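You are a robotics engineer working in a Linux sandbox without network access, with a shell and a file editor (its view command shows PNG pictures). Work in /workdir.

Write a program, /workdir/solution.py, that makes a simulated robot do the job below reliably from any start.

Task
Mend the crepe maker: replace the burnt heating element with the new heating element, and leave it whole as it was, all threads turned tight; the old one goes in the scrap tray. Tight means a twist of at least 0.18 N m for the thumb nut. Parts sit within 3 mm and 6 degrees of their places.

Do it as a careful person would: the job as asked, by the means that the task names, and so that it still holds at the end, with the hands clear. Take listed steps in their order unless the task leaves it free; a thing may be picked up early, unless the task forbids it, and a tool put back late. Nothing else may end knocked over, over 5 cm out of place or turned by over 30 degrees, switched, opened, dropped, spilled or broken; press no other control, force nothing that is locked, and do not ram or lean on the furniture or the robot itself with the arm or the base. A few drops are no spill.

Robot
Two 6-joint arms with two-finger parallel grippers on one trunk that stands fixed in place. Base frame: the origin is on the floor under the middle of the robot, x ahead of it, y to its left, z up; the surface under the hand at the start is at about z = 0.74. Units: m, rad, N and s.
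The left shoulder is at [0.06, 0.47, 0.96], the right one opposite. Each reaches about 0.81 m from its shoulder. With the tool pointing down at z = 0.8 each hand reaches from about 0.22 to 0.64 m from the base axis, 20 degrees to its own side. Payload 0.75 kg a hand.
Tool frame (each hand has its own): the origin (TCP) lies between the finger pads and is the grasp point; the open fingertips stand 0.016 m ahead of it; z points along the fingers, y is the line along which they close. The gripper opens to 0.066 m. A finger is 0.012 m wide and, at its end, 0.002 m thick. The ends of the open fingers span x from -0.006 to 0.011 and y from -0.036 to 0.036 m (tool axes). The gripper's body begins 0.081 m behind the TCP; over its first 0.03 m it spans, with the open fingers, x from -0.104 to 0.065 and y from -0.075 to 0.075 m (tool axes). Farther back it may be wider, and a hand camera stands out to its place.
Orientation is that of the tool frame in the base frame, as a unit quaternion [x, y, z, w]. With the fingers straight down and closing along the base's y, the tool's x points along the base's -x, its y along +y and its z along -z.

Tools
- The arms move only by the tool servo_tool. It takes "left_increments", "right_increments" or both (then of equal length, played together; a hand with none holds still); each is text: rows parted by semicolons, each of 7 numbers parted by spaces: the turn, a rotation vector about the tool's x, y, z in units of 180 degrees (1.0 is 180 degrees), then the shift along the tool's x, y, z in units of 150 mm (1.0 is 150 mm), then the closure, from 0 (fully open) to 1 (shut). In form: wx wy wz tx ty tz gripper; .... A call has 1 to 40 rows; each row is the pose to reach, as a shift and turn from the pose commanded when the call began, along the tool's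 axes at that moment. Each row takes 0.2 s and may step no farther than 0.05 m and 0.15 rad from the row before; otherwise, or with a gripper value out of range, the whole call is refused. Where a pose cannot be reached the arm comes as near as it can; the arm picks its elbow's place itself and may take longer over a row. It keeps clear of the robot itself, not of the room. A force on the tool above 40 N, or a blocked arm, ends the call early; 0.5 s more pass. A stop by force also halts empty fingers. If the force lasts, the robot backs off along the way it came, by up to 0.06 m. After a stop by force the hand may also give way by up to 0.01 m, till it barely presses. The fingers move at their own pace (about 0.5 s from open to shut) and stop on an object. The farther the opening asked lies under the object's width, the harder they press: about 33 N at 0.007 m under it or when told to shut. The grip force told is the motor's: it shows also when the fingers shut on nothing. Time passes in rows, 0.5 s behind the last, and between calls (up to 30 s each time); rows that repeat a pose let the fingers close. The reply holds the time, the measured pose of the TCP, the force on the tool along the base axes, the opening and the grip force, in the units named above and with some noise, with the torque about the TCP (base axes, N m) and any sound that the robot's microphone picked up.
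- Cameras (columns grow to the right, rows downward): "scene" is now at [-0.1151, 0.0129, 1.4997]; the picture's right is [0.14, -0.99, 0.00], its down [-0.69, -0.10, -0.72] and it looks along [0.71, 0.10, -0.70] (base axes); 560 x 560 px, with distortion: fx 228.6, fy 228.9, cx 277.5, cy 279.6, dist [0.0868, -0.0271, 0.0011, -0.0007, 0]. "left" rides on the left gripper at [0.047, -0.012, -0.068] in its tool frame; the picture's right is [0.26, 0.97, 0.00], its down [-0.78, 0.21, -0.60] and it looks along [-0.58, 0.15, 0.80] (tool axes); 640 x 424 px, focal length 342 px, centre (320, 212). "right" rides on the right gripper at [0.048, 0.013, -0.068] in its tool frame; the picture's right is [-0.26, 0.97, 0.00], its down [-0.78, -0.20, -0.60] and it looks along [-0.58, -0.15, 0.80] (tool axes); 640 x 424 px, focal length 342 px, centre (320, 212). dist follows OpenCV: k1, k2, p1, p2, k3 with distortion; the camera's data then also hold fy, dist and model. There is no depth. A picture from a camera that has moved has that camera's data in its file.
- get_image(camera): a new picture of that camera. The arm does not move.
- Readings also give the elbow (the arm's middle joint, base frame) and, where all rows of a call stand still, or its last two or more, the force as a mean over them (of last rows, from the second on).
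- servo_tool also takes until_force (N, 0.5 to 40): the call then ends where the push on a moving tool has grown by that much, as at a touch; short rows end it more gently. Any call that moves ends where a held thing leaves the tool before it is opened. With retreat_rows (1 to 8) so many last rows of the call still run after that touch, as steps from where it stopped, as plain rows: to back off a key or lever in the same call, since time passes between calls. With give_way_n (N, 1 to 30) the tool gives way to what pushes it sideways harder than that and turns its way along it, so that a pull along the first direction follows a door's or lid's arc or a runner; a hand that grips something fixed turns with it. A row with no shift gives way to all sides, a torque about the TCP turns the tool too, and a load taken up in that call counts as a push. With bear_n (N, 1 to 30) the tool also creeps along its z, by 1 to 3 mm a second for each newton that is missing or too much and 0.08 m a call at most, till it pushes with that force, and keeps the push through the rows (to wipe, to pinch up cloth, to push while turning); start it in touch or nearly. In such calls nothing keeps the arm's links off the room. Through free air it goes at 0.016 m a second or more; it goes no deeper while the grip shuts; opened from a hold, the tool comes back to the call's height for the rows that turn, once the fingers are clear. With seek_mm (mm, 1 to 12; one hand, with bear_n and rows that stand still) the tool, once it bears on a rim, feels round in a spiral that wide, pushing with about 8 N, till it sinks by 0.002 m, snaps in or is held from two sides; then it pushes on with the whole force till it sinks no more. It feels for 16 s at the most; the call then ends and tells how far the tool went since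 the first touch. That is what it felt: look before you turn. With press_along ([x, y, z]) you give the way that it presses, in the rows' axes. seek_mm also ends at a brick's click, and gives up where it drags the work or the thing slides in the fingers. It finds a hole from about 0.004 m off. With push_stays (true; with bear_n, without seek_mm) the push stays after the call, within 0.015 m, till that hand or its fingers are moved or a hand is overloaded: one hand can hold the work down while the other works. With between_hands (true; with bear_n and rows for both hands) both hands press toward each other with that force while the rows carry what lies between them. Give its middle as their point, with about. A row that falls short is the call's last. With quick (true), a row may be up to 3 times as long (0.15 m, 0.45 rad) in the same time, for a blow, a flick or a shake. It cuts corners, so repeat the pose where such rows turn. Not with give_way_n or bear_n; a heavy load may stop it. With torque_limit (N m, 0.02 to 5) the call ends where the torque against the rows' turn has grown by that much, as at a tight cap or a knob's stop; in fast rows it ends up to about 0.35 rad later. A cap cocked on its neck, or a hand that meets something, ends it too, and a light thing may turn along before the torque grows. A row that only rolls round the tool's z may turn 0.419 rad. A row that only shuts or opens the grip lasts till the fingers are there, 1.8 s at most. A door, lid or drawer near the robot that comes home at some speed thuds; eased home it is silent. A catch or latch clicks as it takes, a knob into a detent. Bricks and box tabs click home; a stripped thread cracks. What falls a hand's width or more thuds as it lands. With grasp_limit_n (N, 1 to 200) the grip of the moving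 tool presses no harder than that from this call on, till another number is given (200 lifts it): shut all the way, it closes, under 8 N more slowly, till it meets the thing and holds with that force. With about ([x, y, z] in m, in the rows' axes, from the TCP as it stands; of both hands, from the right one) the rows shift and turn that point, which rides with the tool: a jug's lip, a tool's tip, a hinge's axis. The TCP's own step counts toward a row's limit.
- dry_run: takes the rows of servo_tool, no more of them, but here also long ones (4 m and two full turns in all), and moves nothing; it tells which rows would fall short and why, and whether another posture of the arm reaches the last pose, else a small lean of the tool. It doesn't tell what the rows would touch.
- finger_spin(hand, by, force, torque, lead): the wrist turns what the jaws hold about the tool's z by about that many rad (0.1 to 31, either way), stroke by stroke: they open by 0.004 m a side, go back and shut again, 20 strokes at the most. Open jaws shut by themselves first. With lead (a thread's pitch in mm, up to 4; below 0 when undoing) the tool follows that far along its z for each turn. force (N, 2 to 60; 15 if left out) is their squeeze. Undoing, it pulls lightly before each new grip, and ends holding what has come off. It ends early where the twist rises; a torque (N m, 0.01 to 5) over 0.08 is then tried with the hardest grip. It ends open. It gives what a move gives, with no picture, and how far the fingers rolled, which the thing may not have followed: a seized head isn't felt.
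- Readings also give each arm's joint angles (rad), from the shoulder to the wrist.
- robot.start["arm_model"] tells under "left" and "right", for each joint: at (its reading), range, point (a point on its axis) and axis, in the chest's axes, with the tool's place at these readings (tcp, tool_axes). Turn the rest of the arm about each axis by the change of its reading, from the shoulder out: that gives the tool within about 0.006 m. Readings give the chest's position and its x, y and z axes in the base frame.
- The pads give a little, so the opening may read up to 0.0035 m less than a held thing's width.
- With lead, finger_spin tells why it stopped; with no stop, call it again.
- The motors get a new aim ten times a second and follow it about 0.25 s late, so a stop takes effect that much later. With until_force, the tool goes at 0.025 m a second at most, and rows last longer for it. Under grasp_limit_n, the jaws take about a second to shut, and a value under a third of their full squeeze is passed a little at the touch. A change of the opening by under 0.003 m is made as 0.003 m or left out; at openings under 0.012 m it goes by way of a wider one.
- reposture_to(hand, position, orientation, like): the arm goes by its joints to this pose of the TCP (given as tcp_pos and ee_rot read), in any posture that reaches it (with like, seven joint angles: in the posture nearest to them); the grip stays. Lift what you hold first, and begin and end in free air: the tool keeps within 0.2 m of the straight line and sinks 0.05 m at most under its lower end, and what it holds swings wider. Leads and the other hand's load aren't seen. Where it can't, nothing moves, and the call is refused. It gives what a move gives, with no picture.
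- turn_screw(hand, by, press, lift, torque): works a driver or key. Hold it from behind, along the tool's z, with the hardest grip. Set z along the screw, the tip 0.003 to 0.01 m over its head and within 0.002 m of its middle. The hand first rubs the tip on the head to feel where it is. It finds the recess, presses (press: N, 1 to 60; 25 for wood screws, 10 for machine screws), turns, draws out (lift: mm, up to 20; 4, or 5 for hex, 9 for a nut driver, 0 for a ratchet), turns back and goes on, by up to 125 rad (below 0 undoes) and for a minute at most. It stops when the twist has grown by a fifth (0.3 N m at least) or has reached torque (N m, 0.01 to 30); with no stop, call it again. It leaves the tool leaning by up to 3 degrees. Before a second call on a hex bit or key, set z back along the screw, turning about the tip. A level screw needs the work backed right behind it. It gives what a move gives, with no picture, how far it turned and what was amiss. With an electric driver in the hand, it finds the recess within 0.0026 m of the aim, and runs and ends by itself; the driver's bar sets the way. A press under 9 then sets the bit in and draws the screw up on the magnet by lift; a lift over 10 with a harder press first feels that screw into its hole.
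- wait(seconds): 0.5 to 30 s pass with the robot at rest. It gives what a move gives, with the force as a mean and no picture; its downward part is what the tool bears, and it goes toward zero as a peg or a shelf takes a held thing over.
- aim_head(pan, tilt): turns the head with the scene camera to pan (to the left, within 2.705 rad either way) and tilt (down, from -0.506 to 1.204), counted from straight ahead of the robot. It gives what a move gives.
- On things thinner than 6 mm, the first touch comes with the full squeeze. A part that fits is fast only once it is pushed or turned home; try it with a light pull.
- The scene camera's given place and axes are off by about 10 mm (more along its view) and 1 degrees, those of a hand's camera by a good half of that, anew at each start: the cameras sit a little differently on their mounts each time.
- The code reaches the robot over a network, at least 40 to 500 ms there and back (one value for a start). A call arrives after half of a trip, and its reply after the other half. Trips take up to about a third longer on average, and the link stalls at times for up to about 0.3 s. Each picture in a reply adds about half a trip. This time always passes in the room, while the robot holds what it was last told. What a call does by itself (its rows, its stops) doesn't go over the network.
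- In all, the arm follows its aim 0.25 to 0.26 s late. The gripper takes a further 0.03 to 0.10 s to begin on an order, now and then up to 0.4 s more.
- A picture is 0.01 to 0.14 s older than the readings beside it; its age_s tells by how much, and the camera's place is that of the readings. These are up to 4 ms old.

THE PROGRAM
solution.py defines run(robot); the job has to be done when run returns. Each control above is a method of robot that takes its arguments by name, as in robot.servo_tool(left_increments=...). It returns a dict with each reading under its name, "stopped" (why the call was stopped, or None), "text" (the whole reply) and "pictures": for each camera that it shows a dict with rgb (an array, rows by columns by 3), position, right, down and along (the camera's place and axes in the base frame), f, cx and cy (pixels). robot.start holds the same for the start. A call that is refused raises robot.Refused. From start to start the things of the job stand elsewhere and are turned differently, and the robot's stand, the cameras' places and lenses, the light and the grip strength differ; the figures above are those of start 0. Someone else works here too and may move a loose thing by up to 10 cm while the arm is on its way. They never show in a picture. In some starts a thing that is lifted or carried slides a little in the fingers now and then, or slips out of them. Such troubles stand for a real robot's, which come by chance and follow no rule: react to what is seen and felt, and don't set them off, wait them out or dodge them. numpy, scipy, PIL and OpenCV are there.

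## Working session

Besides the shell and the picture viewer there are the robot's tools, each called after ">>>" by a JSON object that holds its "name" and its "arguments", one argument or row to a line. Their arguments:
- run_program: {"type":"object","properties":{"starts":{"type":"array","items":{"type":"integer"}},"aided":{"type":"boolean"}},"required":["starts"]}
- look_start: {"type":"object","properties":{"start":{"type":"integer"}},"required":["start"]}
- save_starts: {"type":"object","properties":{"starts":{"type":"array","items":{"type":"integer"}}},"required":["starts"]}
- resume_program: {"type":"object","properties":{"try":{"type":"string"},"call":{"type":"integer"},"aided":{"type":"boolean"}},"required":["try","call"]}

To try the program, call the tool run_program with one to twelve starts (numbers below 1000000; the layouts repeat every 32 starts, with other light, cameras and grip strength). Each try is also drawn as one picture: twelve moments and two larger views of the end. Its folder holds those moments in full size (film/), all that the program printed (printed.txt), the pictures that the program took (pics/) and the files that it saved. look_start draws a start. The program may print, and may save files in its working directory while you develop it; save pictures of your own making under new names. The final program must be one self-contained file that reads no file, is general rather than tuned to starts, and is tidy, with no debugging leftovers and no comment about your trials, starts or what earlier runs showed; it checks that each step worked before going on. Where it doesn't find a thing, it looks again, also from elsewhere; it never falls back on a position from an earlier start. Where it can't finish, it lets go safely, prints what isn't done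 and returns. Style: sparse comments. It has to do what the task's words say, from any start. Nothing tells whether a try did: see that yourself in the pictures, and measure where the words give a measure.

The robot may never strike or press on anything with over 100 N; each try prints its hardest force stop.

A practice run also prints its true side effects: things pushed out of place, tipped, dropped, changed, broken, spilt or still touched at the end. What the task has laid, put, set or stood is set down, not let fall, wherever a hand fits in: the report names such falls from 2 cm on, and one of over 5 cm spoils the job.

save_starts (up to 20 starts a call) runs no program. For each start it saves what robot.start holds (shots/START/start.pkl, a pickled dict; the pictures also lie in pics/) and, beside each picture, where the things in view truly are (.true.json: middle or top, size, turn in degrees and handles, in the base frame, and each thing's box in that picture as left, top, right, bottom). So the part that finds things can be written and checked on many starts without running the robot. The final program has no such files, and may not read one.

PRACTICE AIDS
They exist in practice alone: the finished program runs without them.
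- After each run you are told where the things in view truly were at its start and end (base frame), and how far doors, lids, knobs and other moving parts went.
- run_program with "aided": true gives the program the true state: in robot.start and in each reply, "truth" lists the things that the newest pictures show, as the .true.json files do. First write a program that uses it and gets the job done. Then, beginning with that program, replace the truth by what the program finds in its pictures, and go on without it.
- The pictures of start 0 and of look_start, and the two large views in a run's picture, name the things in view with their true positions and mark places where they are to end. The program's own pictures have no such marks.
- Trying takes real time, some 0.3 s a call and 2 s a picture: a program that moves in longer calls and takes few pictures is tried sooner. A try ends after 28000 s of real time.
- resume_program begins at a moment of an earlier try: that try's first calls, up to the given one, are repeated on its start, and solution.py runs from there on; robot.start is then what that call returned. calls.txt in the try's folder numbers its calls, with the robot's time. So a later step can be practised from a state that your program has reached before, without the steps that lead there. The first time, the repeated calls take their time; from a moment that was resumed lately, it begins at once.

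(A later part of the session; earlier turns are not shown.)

```bash
cd /workdir/dev; cat src/40_arm* src/45_table*
```

```text
# ---------------------------------------------------------------- the robot

class Trouble(Exception):
    pass


FRICTION = np.array([5, 9, 7, 4, 3, 6]) * 1e-3
SLACK = np.array([0, 20, 0, 0, 0, 6]) * 1e-3
STIFFNESS = np.array([75, 180, 180, 50, 130, 20])
ARM_DOUBT = [0.02, 0.012, 0.018, 0.05, 0.04, 0.05] + [0.7 * MM] * 3 + [0.2 * DEG] * 3
OPEN = 0.066


def closure(opening):
    return float(np.clip(1 - opening / OPEN, 0, 1))


class Rig:
    def __init__(self, robot):
        self.robot, self.now = robot, robot.start
        self.state = np.zeros(24)
        self.doubt = np.diag(np.square(ARM_DOUBT * 2 + [0] * 6))
        self.anchor = np.eye(4)
        self.left, self.right = Arm(self, 'left', 0), Arm(self, 'right', 12)

    def call(self, tool, **arguments):
        self.now = {**self.now, **getattr(self.robot, tool)(**arguments)}
        return self.now

    def set_anchor(self, T):
        """Takes a thing that stands level at a known height, somewhere near T, as the mark to learn from."""
        self.anchor = flat(*T[:2, 3], TABLE, yaw_of(T))
        self.doubt[24:], self.doubt[:, 24:] = 0, 0
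        self.doubt[24:, 24:] = np.diag(np.square([0.05, 0.05, 0.5 * MM, 0.1 * DEG, 0.1 * DEG, 0.3]))

    def picture(self, camera):
        return Picture(self.call('get_image', camera=camera)['pictures'][camera])

    def play(self, aims, free=False, **options):
        """Plays a list of commanded poses and finger openings for each arm. False if it was cut short."""
        count = max(len(steps) for steps in aims.values())
        aims = {arm: arm.script(steps, count) for arm, steps in aims.items()}
        for k in range(0, count, 40):
            before = {arm: arm.q for arm in aims}
            rows = {arm.name + '_increments': arm.rows(path[k:k + 40]) for arm, path in aims.items()}
            reply = self.call('servo_tool', **rows, **options)
            cut = bool(reply['stopped']) or 'out of reach' in reply['text']
            for arm, path in aims.items():
                arm.aim = path[k:k + 40][-1][0]
                if cut:
                    arm.aim = arm.read_pose()
                elif free and k + 40 >= count:
                    arm.rebase(before[arm])
            for arm in aims:
                arm.check_load()
            if cut:
                return False
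        return True

    def move(self, aims, free=False):
        if not self.play(aims, free):
            raise Trouble('a move was cut short (%s)' % (self.now['stopped'] or 'out of reach'))

    def ease(self, *arms):
        """Stops pressing."""
        self.play({arm: [blend(arm.aim, arm.read_pose(), t) for t in (0.5, 1)] for arm in arms})


class Arm:
    """One arm. Poses are true ones: what the joints read, corrected by what the camera has shown."""

    def __init__(self, rig, name, first):
        self.rig, self.name, self.side, self.first = rig, name, SIDE[name], first
        self.aim = self.read_pose()
        self.grip = closure(self.opening)
        self.mount = MOUNT[name]
        self.way = np.zeros(6)
        self.load, self.carried, self.span = None, np.eye(4), 0.0
        self.views = 0

    @property
    def error(self):
        """Offsets of the six joints and of the camera's mount."""
        return self.rig.state[self.first:self.first + 12]

    def read(self, what):
        return self.rig.now[self.name + '_' + what]

    def read_pose(self):
        return tf(self.read('tcp_pos'), Rotation.from_quat(self.read('ee_rot')).as_rotvec())

    @property
    def opening(self):
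        return self.read('opening')

    def joints_of(self, T):
        q = inverse(self.side, T)
        read = np.delete(self.read('joint angles'), 2)
        return q if np.abs(q - read).max() < 0.1 else read

    @property
    def q(self):
        return self.joints_of(self.read_pose())

    def true(self, q):
        return forward(self.side, q + self.error[:6])

    @property
    def pose(self):
        return self.true(self.q)

    @property
    def load_pose(self):
        return self.camera(self.q) @ self.carried

    def placing(self, P):
        """The tool pose that brings the load to the pose P."""
        return P @ inv(self.load_pose) @ self.pose

    def solve(self, T):
        return inverse(self.side, T) - self.error[:6]

    def reaches(self, *poses, spare=0.0):
        q, margin = np.array([self.solve(T) for T in poses]), spare * np.array([0.1, 0.1, 0.45, 0.1, 0.1, 0.1])
        return bool(np.all(q > LOW + margin) and np.all(q < HIGH - margin))

    def check_load(self):
        part = self.load
        if part and self.grip == 1 and self.opening < self.span - 0.006:
            part.pose, part.astray, self.load = self.load_pose, True, None
            raise Trouble('the %s has slipped out of the fingers' % part.name)

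    def sag(self, q):
        """How far the joints have to be led to bear the load."""
        return jacobian(self.side, q)[2] * self.load.weight / STIFFNESS if self.load and self.load.weight else 0.0

    def lead(self):
        return self.joints_of(self.aim) - self.q - self.sag(self.q)

    def rebase(self, before):
        """After a move through free air the command can only be a friction's breadth from the joints."""
        q, lead = self.q, np.clip(self.lead(), -1.4 * FRICTION, 1.4 * FRICTION)
        self.aim = forward(self.side, q + self.sag(q) + np.where(np.abs(q - before) > 0.012, self.way * FRICTION, lead))

    def script(self, steps, count):
        aim, out = self.aim, []
        for step in steps:
            if np.ndim(step):
                aim = step
            else:
                self.grip = closure(step)
            out.append((aim, self.grip))
        return out + out[-1:] * (count - len(out))

    def rows(self, script):
        back = inv(self.aim)
        return '; '.join(' '.join('%.6f' % v for v in (*rotvec(back @ T) / np.pi, *(back @ T)[:3, 3] / 0.15, grip))
                         for T, grip in script)

    def aims(self, joints):
        """Commands that lead each joint by its friction, so that the tool follows the path."""
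        q, lead, out = self.q, np.clip(self.lead(), -2 * FRICTION, 2 * FRICTION), []
        for target in joints:
            moves = np.abs(target - q) > 2.5e-3
            self.way = np.where(moves, np.sign(target - q), self.way)
            lead = np.where(moves, self.way * FRICTION, lead)
            q = np.where(moves, target, q)
            out.append(forward(self.side, q + lead + self.sag(q)))
        return out

    def straight(self, A, B, step):
        move = twist(inv(A) @ B)
        n = int(max(norm(move[:3]) / step, norm(move[3:]) / 0.1)) + 1
        return [self.solve(blend(A, B, k / n)) for k in range(1, n + 1)]

    def arc(self, A, B):
        """Joints from pose A to pose B that never dip below both; a long roll is made first, by itself."""
        a, b = self.solve(A), self.solve(B)
        n = int(max(np.abs(b - a)[:5].max() / 0.09, norm((B - A)[:3, 3]) / 0.03)) + 1
        excess = b[5] - a[5] - np.clip(b[5] - a[5], -0.06 * n - 0.3, 0.06 * n + 0.3)
        rolls = int(np.ceil(abs(excess) / 0.39))
        joints = [a + np.eye(6)[5] * excess * (k + 1) / rolls for k in range(rolls)]
        a = a + np.eye(6)[5] * excess
        for n in range(n, 99):
            poses = [self.true(a + (b - a) * k / n) for k in range(n + 1)]
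            poses = [up(max(0, min(A[2, 3], B[2, 3]) - T[2, 3])) @ T for T in poses]
            steps = np.array([twist(inv(S) @ T) for S, T in zip(poses, poses[1:])])
            if norm(steps[:, :3]).max() < 0.033 and norm(steps[:, 3:]).max() < 0.115:
                break
        return joints + [self.solve(T) for T in poses[1:]]

    def checked(self, joints):
        if np.isnan(joints).any() or (np.abs(np.clip(joints[-1], LOW, HIGH) - joints[-1]) > 0.1).any():
            raise Trouble('a pose is out of reach of the %s arm' % self.name)
        return self.aims(joints)

    def eased(self, joints):
        """Slows a fast path at its end, so that the arm does not run past it."""
        last = joints[-1] - ([self.q] + joints)[-2]
        fast = np.abs(last[:5]).max() > 0.028
        return self.checked(joints[:-1] + [joints[-1] - last * k for k in ((0.5, 0.17, 0) if fast else [0])])

    def path(self, poses, step=0.02):
        return self.eased([q for A, B in zip([self.pose] + list(poses), poses) for q in self.straight(A, B, step)])

    def route(self, T, height=0.0):
        """Up, across with the tool no lower than height, and down."""
        A, B = (up(max(0, height - P[2, 3])) @ P for P in (self.pose, T))
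        self.checked([self.solve(A), self.solve(B)])
        return self.eased(self.straight(self.pose, A, 0.03) * int(height > self.pose[2, 3]) + self.arc(A, B)
                          + self.straight(B, T, 0.03) * int(height > T[2, 3]))

    def swing(self, T, height=0.0):
        self.rig.move({self: self.route(T, height)}, free=True)

    def line(self, *poses, step=0.02, free=True):
        self.rig.move({self: self.path(poses, step)}, free)

    def fingers(self, opening):
        self.rig.play({self: [opening]})

    def joint_steps(self, point, shift, turn=None):
        """Steps of the shoulder and the wrist that shift a point held by the hand and turn it about the vertical."""
        J = jacobian(self.side, self.q + self.error[:6])
        J = np.vstack([J[:3] + np.cross(J[3:].T, point - self.pose[:3, 3]).T, J[5]])
        used, wanted = ([1, 3, 4], shift) if turn is None else ([1, 3, 4, 5], np.r_[shift, turn])
        steps = np.zeros(6)
        steps[used] = np.linalg.solve(J[:len(used), used], wanted)
        return steps

    def nudged(self, steps):
        """Commands for small steps of single joints; one that turns back first takes up its slack."""
        way = np.where(steps != 0, np.sign(steps), self.way)
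        start, self.way = self.joints_of(self.aim) + (way - self.way) / 2 * SLACK, way
        n = int(np.abs(steps).max() / 0.012) + 1
        return [forward(self.side, start + steps * k / n) for k in range(1, n + 1)]

    def pressing(self, T, force):
        """The command that holds the tool at T while it exerts a force."""
        q = self.solve(T)
        return forward(self.side, q + jacobian(self.side, q)[:3].T @ force / STIFFNESS)

    def settle(self, T, tolerance=1.8 * MM):
        for _ in range(2):
            miss = (self.pose - T)[:3, 3]
            if norm(miss) < tolerance:
                return
            if miss[2] > 4 * MM and self.read('force')[2] > 12:
                raise Trouble('the fingers have come down on something')
            self.line(T)

    def approach(self, T):
        """Lines up with the pose T and goes there along the fingers."""
        x, y, z = apply(inv(T), self.pose[:3, 3])
        self.line(*[T @ up(max(z, -0.025))] * int(np.hypot(x, y) > 4 * MM), T, step=0.012)
        self.settle(T)

    # the camera

    def camera(self, q):
        return self.true(q) @ tf(self.error[6:9], self.error[9:]) @ self.mount

    def look(self, mask=True):
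        pic = self.rig.picture(self.name)
        pic.q = self.q
        pic.pose = self.camera(pic.q)
        if mask:
            mask_fingers(pic, self.mount, self.opening)
        return pic

    def view(self, target, distance, yaw, pitch=0.0, row=0.25):
        """The tool pose that shows a point above the middle of the picture."""
        T = down((0, 0, 0), yaw, pitch)
        return tf(np.asarray(target) - apply(T @ self.mount, unit(np.array([0, -row, 1])) * distance)) @ T

    def find_mount(self):
        """Finds where the camera sits, from the fingers' outline at two openings."""
        prior, spread = inv(MOUNT[self.name]), np.array([4 * MM] * 3 + [0.4 * DEG] * 3)
        stiff = np.diag(spread ** -2)
        for opening in (OPEN, 0.036):
            self.fingers(opening)
            pic, shape = self.look(mask=False), fingers_shape(self.opening)
            starts = swing(pic, shape, prior, zooms=(0.88, 0.94, 1, 1.06, 1.12), keep=8) if opening == OPEN else [prior]
            fit = max((refine(pic, shape, T, stiff, prior=prior) for T in starts), key=lambda f: f.count)
            log('mount %.2f' % fit.share, mmdeg(MOUNT[self.name] @ fit.T))
            if fit.share < 0.8:
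                self.fingers(OPEN)
                return False
            prior, stiff = fit.T, stiff + fit.info
        self.mount = inv(prior)
        self.fingers(OPEN)
        return True

    def learn(self, pic, fit, creep=0.0):
        """Kalman update of the arms' offsets and the anchor's pose from a view of the anchor."""
        rig = self.rig
        P, joints = rig.doubt, np.arange(6) + self.first
        P[joints, joints] += 0.7e-3 ** 2
        P[[24, 25, 29], [24, 25, 29]] += np.square([1, 1, 6]) * creep ** 2
        state, anchor = rig.state, rig.anchor

        def residual(x):
            rig.state = state + x[:24]
            return twist(inv(fit.T) @ inv(self.camera(pic.q)) @ anchor @ tf(x[24:27], x[27:]))

        R = 4 * np.linalg.inv(fit.info + np.eye(6)) + np.diag(np.square([0.2 * MM] * 3 + [0.1 * DEG] * 3))
        x = np.zeros(30)
        for _ in range(2):
            r = residual(x)
            H = np.array([(residual(x + 1e-5 * e) - r) / 1e-5 for e in np.eye(30)]).T
            K = P @ H.T @ np.linalg.inv(H @ P @ H.T + R)
            x = K @ (H @ x - r)
        rig.state, rig.anchor = state + x[:24], anchor @ tf(x[24:27], x[27:])
        rig.doubt = P - K @ H @ P
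        self.views += 1
        pic.pose = self.camera(pic.q)


# ---------------------------------------------------------------- the table, from the scene camera

CELL = 0.005
GRID = np.stack(np.meshgrid(np.arange(0.1, 1.1, CELL), np.arange(-1.1, 1.1, CELL), [TABLE], indexing='ij'), -1)[:, :, 0]


def cells(P):
    index = np.round((P[..., :2] - GRID[0, 0, :2]) / CELL).astype(int)
    return np.clip(index[..., 0], 0, GRID.shape[0] - 1), np.clip(index[..., 1], 0, GRID.shape[1] - 1)


def distances(mask):
    return np.minimum(cv2.distanceTransform((~mask).astype(np.uint8), cv2.DIST_L2, 5), 1000) * CELL


def opened(mask, width):
    kernel = cv2.getStructuringElement(cv2.MORPH_ELLIPSE, (int(width / CELL) | 1,) * 2)
    return cv2.morphologyEx(mask.astype(np.uint8), cv2.MORPH_OPEN, kernel) > 0


def stretch(flags, index):
    """The first and last index of the unbroken run of true flags round an index."""
    gaps = np.flatnonzero(~flags)
    return gaps[gaps < index].max(initial=-1) + 1, gaps[gaps > index].min(initial=len(flags)) - 1


class Table:
    """A top view of the table: its edges, the red tray, grey rings, and how far each place is from other things."""

    def __init__(self, pic, known, M):
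        uv = pic.pixel(GRID)
        r, g, b = cv2.split(np.log(cv2.GaussianBlur(pic.sample(uv, pic.rgb).astype(np.float32), (0, 0), 0.7) + 3))
        hidden = np.zeros(g.shape, np.uint8)
        for points in known:
            shadow = np.array(cells(pic.on_level(pic.pixel(points), TABLE))[::-1]).T
            cv2.fillConvexPoly(hidden, cv2.convexHull(shadow), 1)
        hidden = distances(hidden > 0) < 0.025
        beside = ~hidden & (np.abs(GRID[..., :2] - M[:2, 3]) < (0.08, 0.5)).all(-1)
        self.light, self.grey, red = (c - np.median(c[beside]) for c in (g, b - r, r - g))
        wood = (np.abs(self.grey) < 0.25) & (np.abs(red) < 0.15) & (self.light > -0.8) & pic.usable(uv)
        red = opened(red > 0.45, 0.03)
        hidden |= distances(red) < 0.035
        other = opened(~(wood | hidden), 0.06)
        i, j = cells(M[:3, 3])
        front = stretch(other[:, j - 80:j + 80].mean(1) < 0.4, i - 20)[0]
        right, left = stretch(other[front + 6:front + 46].mean(0) < 0.6, j)
        self.low, self.high = GRID[front + 1, right + 1, :2], GRID[-1, left - 1, :2]
        top = distances(~self.over(GRID)) > 0.03
        self.room = distances(opened(other & top, 0.05))
        self.bare = top & ~hidden
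        self.tray = self.find_tray(red & top)

    def over(self, P, overhang=0.0):
        return ((P[..., :2] > self.low - overhang) & (P[..., :2] < self.high + overhang)).all(-1)

    def find_tray(self, red):
        blobs = [b for b in cv2.findContours(red.astype(np.uint8), cv2.RETR_EXTERNAL, cv2.CHAIN_APPROX_NONE)[0]
                 if 0.025 < cv2.contourArea(b) * CELL ** 2 < 0.08]
        if not blobs:
            return None
        (j, i), _, angle = cv2.minAreaRect(max(blobs, key=cv2.contourArea))
        return flat(*GRID[round(i) - 2, round(j)], wrap(-4 * angle * DEG) / 4)

    def rings(self):
        """Likely poses of an element: a thin grey ring on bare wood, with a light block on it."""
        r = np.hypot(*np.mgrid[-20:21, -20:21]) * CELL / MM
        ring, around = np.abs(r - 72) < 5, (np.abs(r - 72) > 12) & (r < 96)
        grey = np.clip(self.grey, -0.1, 0.3)
        score = cv2.filter2D(grey, -1, ring / ring.sum() - 1.5 * around / around.sum()) * self.bare
        peaks = np.argwhere((score == cv2.dilate(score, np.ones((21, 21)))) & (score > 0.05))
        block, poses = cv2.GaussianBlur(grey * (self.light > -0.15), (0, 0), 2.5), []
        for i, j in sorted(peaks, key=lambda k: -score[tuple(k)])[:3]:
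            options = np.array([flat(*GRID[i, j], yaw) for yaw in np.arange(0, 360, 5) * DEG])
            poses.append(options[block[cells(options[:, :3] @ (0, -0.075, 0, 1) + 0.008 * X)].argmax()])
        return poses
```

```bash
cd /workdir/dev; cat src/50_planner* src/55_looking*
```

```text
# ---------------------------------------------------------------- the parts, and where they can be held and laid

PAD = np.array([0.0026, 0, 0.016])
CLEAR = TABLE + 0.19
FINGER_ROOM = 0.018
HAND_BOXES = np.array([[(-104, -75, -160), (70, 75, -81)], [(-35, -60, -81), (75, 60, -45)]]) * MM
HAND_CORNERS = np.array([(x, y, hi[2]) for lo, hi in HAND_BOXES for x in (lo[0], hi[0]) for y in (lo[1], hi[1])])
HAND_RIM = np.array([(x, y, -0.09) for x in (-0.104, -0.02, 0.07) for y in (-0.075, 0, 0.075)])
MAKER_FOOT = patch(147, -117, 117)


def tips(p, yaw=0.0, pitch=0.0):
    return down(p, yaw, pitch) @ tf(-PAD)


def raised(T):
    return up(max(0.0, CLEAR - T[2, 3])) @ T


def finger_points(opening):
    P = np.vstack([finger_corners(min(opening, OPEN), back) for back in range(0, 61, 15)]) * MM
    return np.vstack([P, P * (1, -1, 1)])


def bearing(arm, point):
    return np.arctan2(*(point - shoulder(arm.side))[1::-1])


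class Part:
    """A part: its seat in the maker, the spot and width at which it is held (mm), and the room it needs on the table."""

    def __init__(self, name, shape, foot, seat=(0, 0, 0), spot=(0, 0, 0), width=0.0, alike=1, pitches=(), weight=0.0):
        self.name, self.shape, self.foot, self.weight, self.middle = name, shape, foot, weight, MIDDLES[shape]
        self.seat, self.spot, self.width = tf(np.array(seat) * MM), np.array(spot) * MM, width * MM
        self.turns = [rz(2 * np.pi * k / alike) for k in range(alike)]
        yaws = (0, np.pi) if alike == 1 else (0,)
        self.upright = [tips(self.spot, yaw) for yaw in yaws]
        self.grips = self.upright + [tips(np.maximum(self.spot, (-1, -1, 0.005)), yaw, p) for p in pitches for yaw in yaws]
        self.pose, self.park = None, None
        self.fitted, self.astray = True, False

    @property
    def centre(self):
        return apply(self.pose, self.middle)

    def grounded(self, attitude):
        """The pose, relative to a place on the table, in which the part touches it in this attitude."""
        T = tf(w=rotvec(attitude)) @ tf(-self.middle)
        return up(-self.shape.cloud(T)[:, 2].min()) @ T


class Planner:
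    def __init__(self, robot):
        self.rig = Rig(robot)
        self.arms = self.left, self.right = self.rig.left, self.rig.right
        self.plate = Part('plate', PLATE, np.vstack([hoops(20, 50, 80, 109), patch(177, -35, 35)]), (0, 0, 72.5),
                          (167, 0, 29.5), 55.4, weight=5.2)
        self.nuts = [Part(name + ' thumb nut', NUT, hoops(14, 32), (x, 0, z), (0, 0, 10), 27, 12, (0.3, 0.6, -0.3))
                     for name, x, z in (('left', -130, 109), ('right', 130, 109), ('inner', 0, 84.4))]
        self.bar = Part('clamp bar', BAR, np.vstack([patch(80, -10, 10), patch(15, -28, 28)]), (0, 0, 74.4), (0, 0, 3),
                        20, pitches=(0.3, -0.3, 0.6))
        self.old, self.new = (Part(name + ' element', ELEMENT, np.vstack([hoops(74), patch(20, -105, -47)]), (0, 0, 66),
                                   (0, -75, 11), 25.7, pitches=(0.2, 0.35, 0.5, 0.6, 0.7, -0.3, -0.6))
                              for name in ('burnt', 'new'))
        self.tray = Part('scrap tray', TRAY, patch(110, -108, 108), alike=4)
        self.new.fitted = self.tray.fitted = False
        self.parts = [self.plate, self.new, self.old, self.bar, *self.nuts, self.tray]
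        self.table, self.home, self.makers = None, None, {}

    def seat(self, part):
        return self.rig.anchor @ part.seat

    def maker(self, parts=None):
        """The shape of the housing with these parts, or with those that are fitted now."""
        parts = tuple(p for p in self.parts if p.fitted) if parts is None else tuple(parts)
        if parts not in self.makers:
            self.makers[parts] = Shape().join(HOUSING)
            for part in parts:
                self.makers[parts].join(part.shape, part.seat[:3, 3])
        return self.makers[parts]

    def lying(self, *besides):
        return [p for p in self.parts if not p.fitted and p.pose is not None and p not in besides
                and all(arm.load is not p for arm in self.arms)]

    def things(self, *besides):
        """The shapes and poses of the maker and of the parts that lie about."""
        return [(self.maker(), self.rig.anchor)] + [(p.shape, p.pose) for p in self.lying(self.tray, *besides)]

    def footprints(self, *besides):
        return [apply(self.rig.anchor, MAKER_FOOT)] + [apply(p.pose, p.foot) for p in self.lying(*besides)]

    def can(self, arm, T, spare=1.0, things=(), opening=OPEN):
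        """Whether a hand can come down to T, clear of the table, of what stands on it and of these things."""
        if not arm.reaches(T, raised(T), (T + raised(T)) / 2, spare=spare):
            return False
        fingers = finger_points(opening)
        if apply(T, np.vstack([fingers, HAND_CORNERS]))[:, 2].min() < TABLE + 0.5 * MM:
            return False
        if self.table.room[cells(apply(T, HAND_RIM))].min() < 0.012 * spare:
            return False
        for shape, P in things:
            if np.any(shape.distance(apply(inv(P) @ T, fingers)) < spare * (0.005 - 0.15 * fingers[:, 2])):
                return False
            Q = shape.cloud(inv(T) @ P)
            if any(((Q > lo - 0.012 * spare) & (Q < hi + 0.012 * spare)).all(1).any() for lo, hi in HAND_BOXES):
                return False
        return True

    def holdable(self, arm, part, P, grip, spare=1.0, M=None):
        """Of the poses that are all the same as P for this part, the one that suits the wrist best, or None."""
        cover = [] if part in (self.bar, self.nuts[2]) else [self.plate, *self.nuts[:2]]
        things = self.things(part) if M is None else [(self.maker(cover), M)]
        poses = sorted((P @ turn for turn in part.turns), key=lambda Q: abs(np.nan_to_num(arm.solve(Q @ grip)[5])))
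        return next((Q for Q in poses if self.can(arm, Q @ grip, spare, things, part.width + FINGER_ROOM)), None)

    def grips_at(self, arm, part, P, grips=None, spare=1.0, M=None):
        return [G for G in (part.grips if grips is None else grips) if self.holdable(arm, part, P, G, spare, M) is not None]

    def handle_grip(self, arm, *places, M=None, spare=1.0):
        """How a hand can hold its handle of the plate at all of these places, or None."""
        things = [(HOUSING, self.rig.anchor if M is None else M)]
        for pitch in (0.2, 0.35, 0.5, 0.62, 0.72):
            grip = tips(self.plate.spot * (-arm.side, 1, 1), np.pi * (arm.side < 0), pitch)
            if all(self.can(arm, P @ grip, spare, things) for P in places):
                return grip
        return None

    def room_beside(self, taken):
        mask = np.zeros(GRID.shape[:2], bool)
        mask[cells(np.vstack(taken))] = True
        return np.minimum(distances(mask), self.table.room)

    def free_places(self, foot, near, yaws, taken, gap, overhang=0.0, reach=0.4):
        """Level poses at which a footprint is clear of the points taken, the nearest and the first yaws first."""
        room, middles = self.room_beside(taken), GRID[::3, ::3].reshape(-1, 3)
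        middles = middles[(norm(middles[:, :2] - near) < reach) & self.table.over(middles)]
        found = []
        for k, yaw in enumerate(yaws):
            P = middles[:, None] + apply(rz(yaw), foot)
            free = middles[self.table.over(P, overhang).all(1) & (room[cells(P)].min(1) > gap)]
            found += [(cost + 0.004 * k, *p, yaw) for cost, p in zip(norm(free[:, :2] - near), free)]
        return (flat(*row[1:]) for row in sorted(found))

    def plate_park(self, M, spare=1.0):
        """Where both hands can set the plate down, to the right of the maker at M."""
        seat = M @ self.plate.seat
        if any(self.handle_grip(arm, seat, M=M, spare=spare) is None for arm in self.arms):
            return None
        taken = [apply(M, MAKER_FOOT)] + [apply(p.pose, p.foot) for p in self.lying(self.plate, self.new)]
        places = self.free_places(self.plate.foot, (self.table.low[0] + 0.12, M[1, 3] - 0.44),
                                  np.array([-90, -82, -98, -74, -106]) * DEG, taken, 0.014, 0.012, 0.15)
        return next((P for P in places if all(self.handle_grip(arm, seat, P, M=M, spare=spare) is not None
                                              for arm in self.arms)), None)

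    def parks(self, M, spare=1.0):
        """Places for all parts that still have to be laid aside while the maker stands at M, or None."""
        found, beside = {}, apply(M, (-0.2, 0, 0))[:2]
        if self.plate.fitted:
            found[self.plate] = self.plate_park(M, spare)
            if found[self.plate] is None:
                return None
        for part in (self.new, self.old, self.bar, *self.nuts):
            if part.park is None or part.fitted:
                others = {**{p: p.pose for p in self.lying(self.new if self.new.park is None else None)}, **found}
                taken = [apply(M, MAKER_FOOT)] + [apply(P, p.foot) for p, P in others.items()]
                yaws = np.array([-90, 90, 0, 180, -45, 135, 45, -135][:8 // len(part.turns) or 1]) * DEG
                places = self.free_places(part.foot, beside, yaws, taken, 0.01 + 0.006 * spare,
                                          -0.03 * spare * (part.shape is NUT))
                found[part] = next((P for P in places if self.grips_at(self.left, part, P, part.grips[:1], spare, M)), None)
                if found[part] is None:
                    return None
        return found

    def workable(self, M, spare):
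        nuts = [tips((M @ nut.seat)[:3, 3], yaw_of(M)) for nut in self.nuts]
        return all(self.can(self.left, T, spare) for T in nuts) and self.parks(M, spare) is not None

    def bench(self):
        """A pose of the maker, before the left arm, that leaves leeway for the work."""
        front, left = self.table.low[0], self.table.high[1]
        near = (front + 0.14 - 0.2 * max(0, front - 0.25), np.clip(left - 0.46, 0.19, 0.235))
        yaws = np.array([-97, -90, -104]) * DEG
        places = list(self.free_places(MAKER_FOOT, near, yaws, self.footprints()[1:], 0.01, 0.018, 0.1))
        for spare in (1.3, 0.9, 0.5):
            for M in places[:4] + places[4:100:8]:
                if self.workable(M, spare):
                    return M
        return None


# ---------------------------------------------------------------- looking

HEAD_POSES = [(0.0, 0.8), (0.3, 0.9), (-0.3, 0.9)]


class Looking(Planner):
    maker_missed = False

    def rest(self, *arms):
        """Takes hands out of the way and out of the scene camera's view."""
        poses = {arm: down((0.2, 0.7 * arm.side, 0.99), 0.5 * arm.side) for arm in arms}
        routes = {arm: arm.route(T, CLEAR) for arm, T in poses.items() if norm((T - arm.pose)[:3, 3]) > 0.05}
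        if routes:
            self.rig.move(routes, free=True)

    def alone(self, arm):
        self.rest(*(other for other in self.arms if other is not arm))

    def face(self, arm, target, distance, turn=0.0, low=False):
        """Points the camera of an empty hand at a target, if the arm can: from above, or from low down and aslant."""
        pitches = (0.2, 0, 0.4) * low + (-0.15, 0, 0.2, 0.4, 0.6, 0.8)
        views = [arm.view(target, distance, bearing(arm, target) + t, p) for t in (turn, turn / 2, 0) for p in pitches]
        for T in [T for T in views if low and self.can(arm, T, 1.5, self.things())] + [raised(T) for T in views]:
            if self.can(arm, T, 0.7):
                self.alone(arm)
                arm.grip = 0.0
                arm.swing(T, CLEAR)
                return True
        return False

    def see_load(self, arm, pic):
        for spread, reach in ((HELD, 18), (4 * HELD, 60)):
            fit = find(pic, arm.load.shape, arm.load_pose, spread, reach=reach)
            log('load %.2f %d' % (fit.share, fit.count), reach, mmdeg(inv(arm.carried) @ fit.T), 'tilt %.1f' % (tilt_of(pic.pose @ fit.T) / DEG))
            if fit.share > (0.56 if arm.load is self.plate else 0.65):
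                arm.carried = fit.T
                return True
        return False

    def see(self, arm, need=False, moved=False):
        """Looks with a hand's camera, and notes where its load is and, if it shows, the maker."""
        pic, M = arm.look(), self.rig.anchor
        load_seen = not arm.load or self.see_load(arm, pic)
        hiding = [(arm.load.shape, arm.load_pose)] if arm.load else []
        tries = [(ROUGH, 84)] if moved or arm.views < 2 else [(TRACKED, 12), (ROUGH, 60)][:1 + need]
        for spread, reach in tries:
            fit = find(pic, self.maker(), M, spread, hiding, reach)
            pic.maker_seen = fit.share > 0.66 and fit.count > (120 if reach > 20 else 70)
            if pic.maker_seen:
                if moved:
                    self.rig.set_anchor(M)
                arm.learn(pic, fit, 0.3 * MM if reach != 60 else 10 * MM)
                break
        log('maker %.2f %d' % (fit.share, fit.count), reach, mmdeg(inv(M) @ self.rig.anchor), mmdeg(inv(self.rig.anchor) @ pic.pose @ fit.T))
        if need and not (pic.maker_seen and load_seen):
            self.maker_missed = load_seen
            raise Trouble('the %s is not where it was expected' % ('maker' if load_seen else arm.load.name))
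        return pic

    def match(self, pic, part, guess, spread, reach=18, hiding=()):
        """Fits a part near a guess: level if that will do, else at any tilt."""
        fit = Fit(guess, None)
        if tilt_of(guess) < 0.3:
            fit = find(pic, part.shape, levelled(guess, part.middle), spread, hiding, reach)
        if fit.share < 0.85 and not part.fitted and part is not self.tray:
            tilted = find(pic, part.shape, guess, LOOSE, hiding, reach)
            fit = tilted if tilted.count > 1.12 * fit.count else fit
        return fit

    def is_twin(self, part, P):
        """Whether a part of the same shape is known to be at P."""
        poses = [self.seat(p) if p.fitted else p.pose for p in self.parts if p is not part and p.shape is part.shape]
        return any(Q is not None and norm(apply(P - Q, part.middle)) < 0.016 for Q in poses)

    def spot(self, arm, pic, part, spread=LYING, reach=18, guess=None):
        """Finds a part near where it is thought to be."""
        guess = part.pose if guess is None else guess
        fit = self.match(pic, part, guess, spread, reach)
        P = pic.pose @ fit.T
        log('spot', part.name, '%.2f %d' % (fit.share, fit.count), mmdeg(inv(guess) @ P))
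        if fit.share < (0.68 if tilt_of(guess) < 0.3 else 0.6) or fit.count < 30 or self.is_twin(part, P):
            return False
        points = part.shape.cloud()
        nearest = points[norm(apply(P, points) - arm.pose[:3, 3]).argmin()]
        part.pose, part.astray = levelled(P, nearest) if part.fitted or tilt_of(P) < 3 * DEG else P, False
        return True

    def lose(self, part, where):
        part.fitted, part.astray = False, True
        raise Trouble('the %s is not %s' % (part.name, where))

    # the scene camera

    def scene(self, attempt=0):
        self.rest(*self.arms)
        if attempt:
            pan, tilt = HEAD_POSES[attempt - 1]
            self.rig.call('aim_head', pan=pan, tilt=tilt)
        return self.rig.picture('scene')

    def find_maker(self):
        """Finds the maker with the scene camera, and then from near by. It has its socket toward the robot."""
        poses = [tf((0.55, 0, TABLE)) @ A for A in attitudes(range(-175, 0, 7), [0])]
        for attempt in range(len(HEAD_POSES) + 1):
            pic, shape = self.scene(attempt), self.maker()
            guesses = scan(pic, shape, poses, (0.25, 0.6), 5)
            fit = max((find(pic, shape, T, FAR) for T in guesses), key=lambda f: f.share * f.count)
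            log('scene maker %.2f %d' % (fit.share, fit.count), mmdeg(pic.pose @ fit.T))
            if fit.share < 0.55:
                continue
            self.rig.set_anchor(pic.pose @ fit.T)
            self.table = self.read_table(pic)
            seen = [self.face(self.left, apply(self.rig.anchor, (x, 0, 0.1)), distance, turn)
                    and self.see(self.left, moved=x == 0).maker_seen
                    for x, distance, turn in ((0, 0.33, 0), (0.02, 0.26, -0.9), (-0.1, 0.2, 1.0))]
            if sum(seen) >= 2:
                self.table, self.maker_missed = self.read_table(pic), False
                return
        raise Trouble('the maker cannot be found')

    def read_table(self, pic):
        """Sets the scene camera's aim right by the maker, and maps the table."""
        M, shape, middle = self.rig.anchor, self.maker(), (0, 0, 0.07)
        fit = find(pic, shape, M, FAR)
        log('table: maker %.2f %d' % (fit.share, fit.count), mmdeg(inv(M) @ pic.pose @ fit.T))
        if fit.share > 0.55:
            pic.pose = pic.pose @ tf(w=np.cross(unit(apply(fit.T, middle)), unit(apply(inv(pic.pose) @ M, middle))))
        return Table(pic, [shape.cloud(M)] + [PLATE.cloud(p.pose) for p in self.lying() if p is self.plate], M)

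    def suggested(self, part):
        """Where the last scene picture shows something like the part."""
        twins = [p.pose for p in self.lying(part) if p.shape is part.shape]
        poses = self.table.rings() if part.shape is ELEMENT else [self.table.tray] if part is self.tray else []
        return [P for P in poses if P is not None and all(norm((P - Q)[:2, 3]) > 0.05 for Q in twins)]

    def survey(self, *parts):
        for attempt in range(len(HEAD_POSES) + 1):
            if attempt or not parts:
                self.table = self.read_table(self.scene(max(0, attempt - 1)))
            if all(self.suggested(part) for part in parts):
                for part in parts:
                    part.pose, part.astray = self.suggested(part)[0], True
                log('table', self.table.low, self.table.high, [mmdeg(part.pose) for part in parts])
                return
        raise Trouble('the %s cannot be found' % ' or the '.join(part.name for part in parts))

    # finding a part that has gone astray

    def recognise(self, pic, part, near, size):
        """The pose of a part that rests, in any attitude and on anything, within size of a point; or None."""
        shape, core, things = part.shape, CORES.get(part.shape, part.shape), self.things(part)
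        for other, P in things:
            pic.blank(other, P)
        heights = [0] if part is self.tray else np.arange(0, 0.135, 0.03 if core is shape else 0.016)
        poses = [tf((*near[:2], TABLE + part.middle[2] + h)) @ A @ tf(-part.middle) for h in heights for A in ATTITUDES[shape]]
        poses = [P for P in poses if core.cloud(P)[:, 2].min() > TABLE - 0.012]
        guesses = scan(pic, core, poses, size, 5 if shape is NUT else 9, keep=12)
        fits = [self.match(pic, part, P if core is shape else spin(pic, shape, core, P), LYING * (1, 1, 4, 2, 2, 2), 18, things)
                for P in guesses]
        for fit in sorted(fits, key=lambda f: -f.merit):
            P = pic.pose @ fit.T
            gaps = [shape.cloud(P)[:, 2].min() - TABLE] + [other.distance(shape.cloud(inv(T) @ P)).min() for other, T in things]
            shown = in_view(pic, shape, fit.T)
            log('seek', part.name, '%.2f %d shown %.2f gap %.1f' % (fit.share, fit.count, shown, min(gaps) * 1e3), np.round(apply(P, part.middle) * 1e3), 'tilt %.0f' % (tilt_of(P) / DEG))
            if (fit.share > 0.62 and fit.count > 25 and abs(min(gaps)) < 0.012 and not self.is_twin(part, P)
                    and shown > (0.35 if part in (self.plate, self.tray) else 0.6)):
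                return P
        return None

    def guesses(self, part):
        """Where it was, where the scene camera suggests, and round about."""
        middle = np.r_[part.centre[:2], TABLE]
        yield middle
        if part.shape is ELEMENT or part is self.tray:
            self.survey()
            yield from (P[:3, 3] for P in self.suggested(part))
        for radius, count in ((0.09, 4), (0.2, 7), (0.34, 10)):
            for angle in (np.arange(count) + 0.5) * 2 * np.pi / count:
                yield middle + radius * rz(angle)[:3, 0]

    def search(self, part):
        """Looks for a part with the hand cameras, and makes sure of it from another side."""
        far = 0.34 if part in (self.plate, self.tray) else 0.28
        near = 0.16 if part.shape is NUT else far - 0.03
        for point in self.guesses(part):
            arms = sorted(self.arms, key=lambda arm: norm(point - shoulder(arm.side)))
            aim = np.minimum(point, (self.table.low[0] + 0.36, 1, 1))
            arm = self.table.over(point, 0.03) and next((arm for arm in arms if self.face(arm, aim, far)), None)
            P = self.recognise(self.see(arm), part, point, 0.13) if arm else None
            for turn in () if P is None else (0.9, -0.9):
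                centre = apply(P, part.middle)
                if part is self.tray:
                    Q = P
                elif self.face(arm, centre, near, turn, low=part.shape is NUT):
                    Q = self.recognise(self.see(arm), part, centre, 0.035)
                else:
                    break
                if Q is not None and norm(apply(Q, part.middle) - centre) < 0.03:
                    flipped = part is self.bar and Q[2, 2] > 0.7 and Q[:3, 0] @ part.pose[:3, 0] < 0
                    Q = levelled(Q, part.middle) if tilt_of(Q) < 3 * DEG else Q
                    part.pose, part.astray = Q @ rz(np.pi * flipped), False
                    log('found', part.name, mmdeg(part.pose))
                    return
        raise Trouble('the %s cannot be found' % part.name)
```

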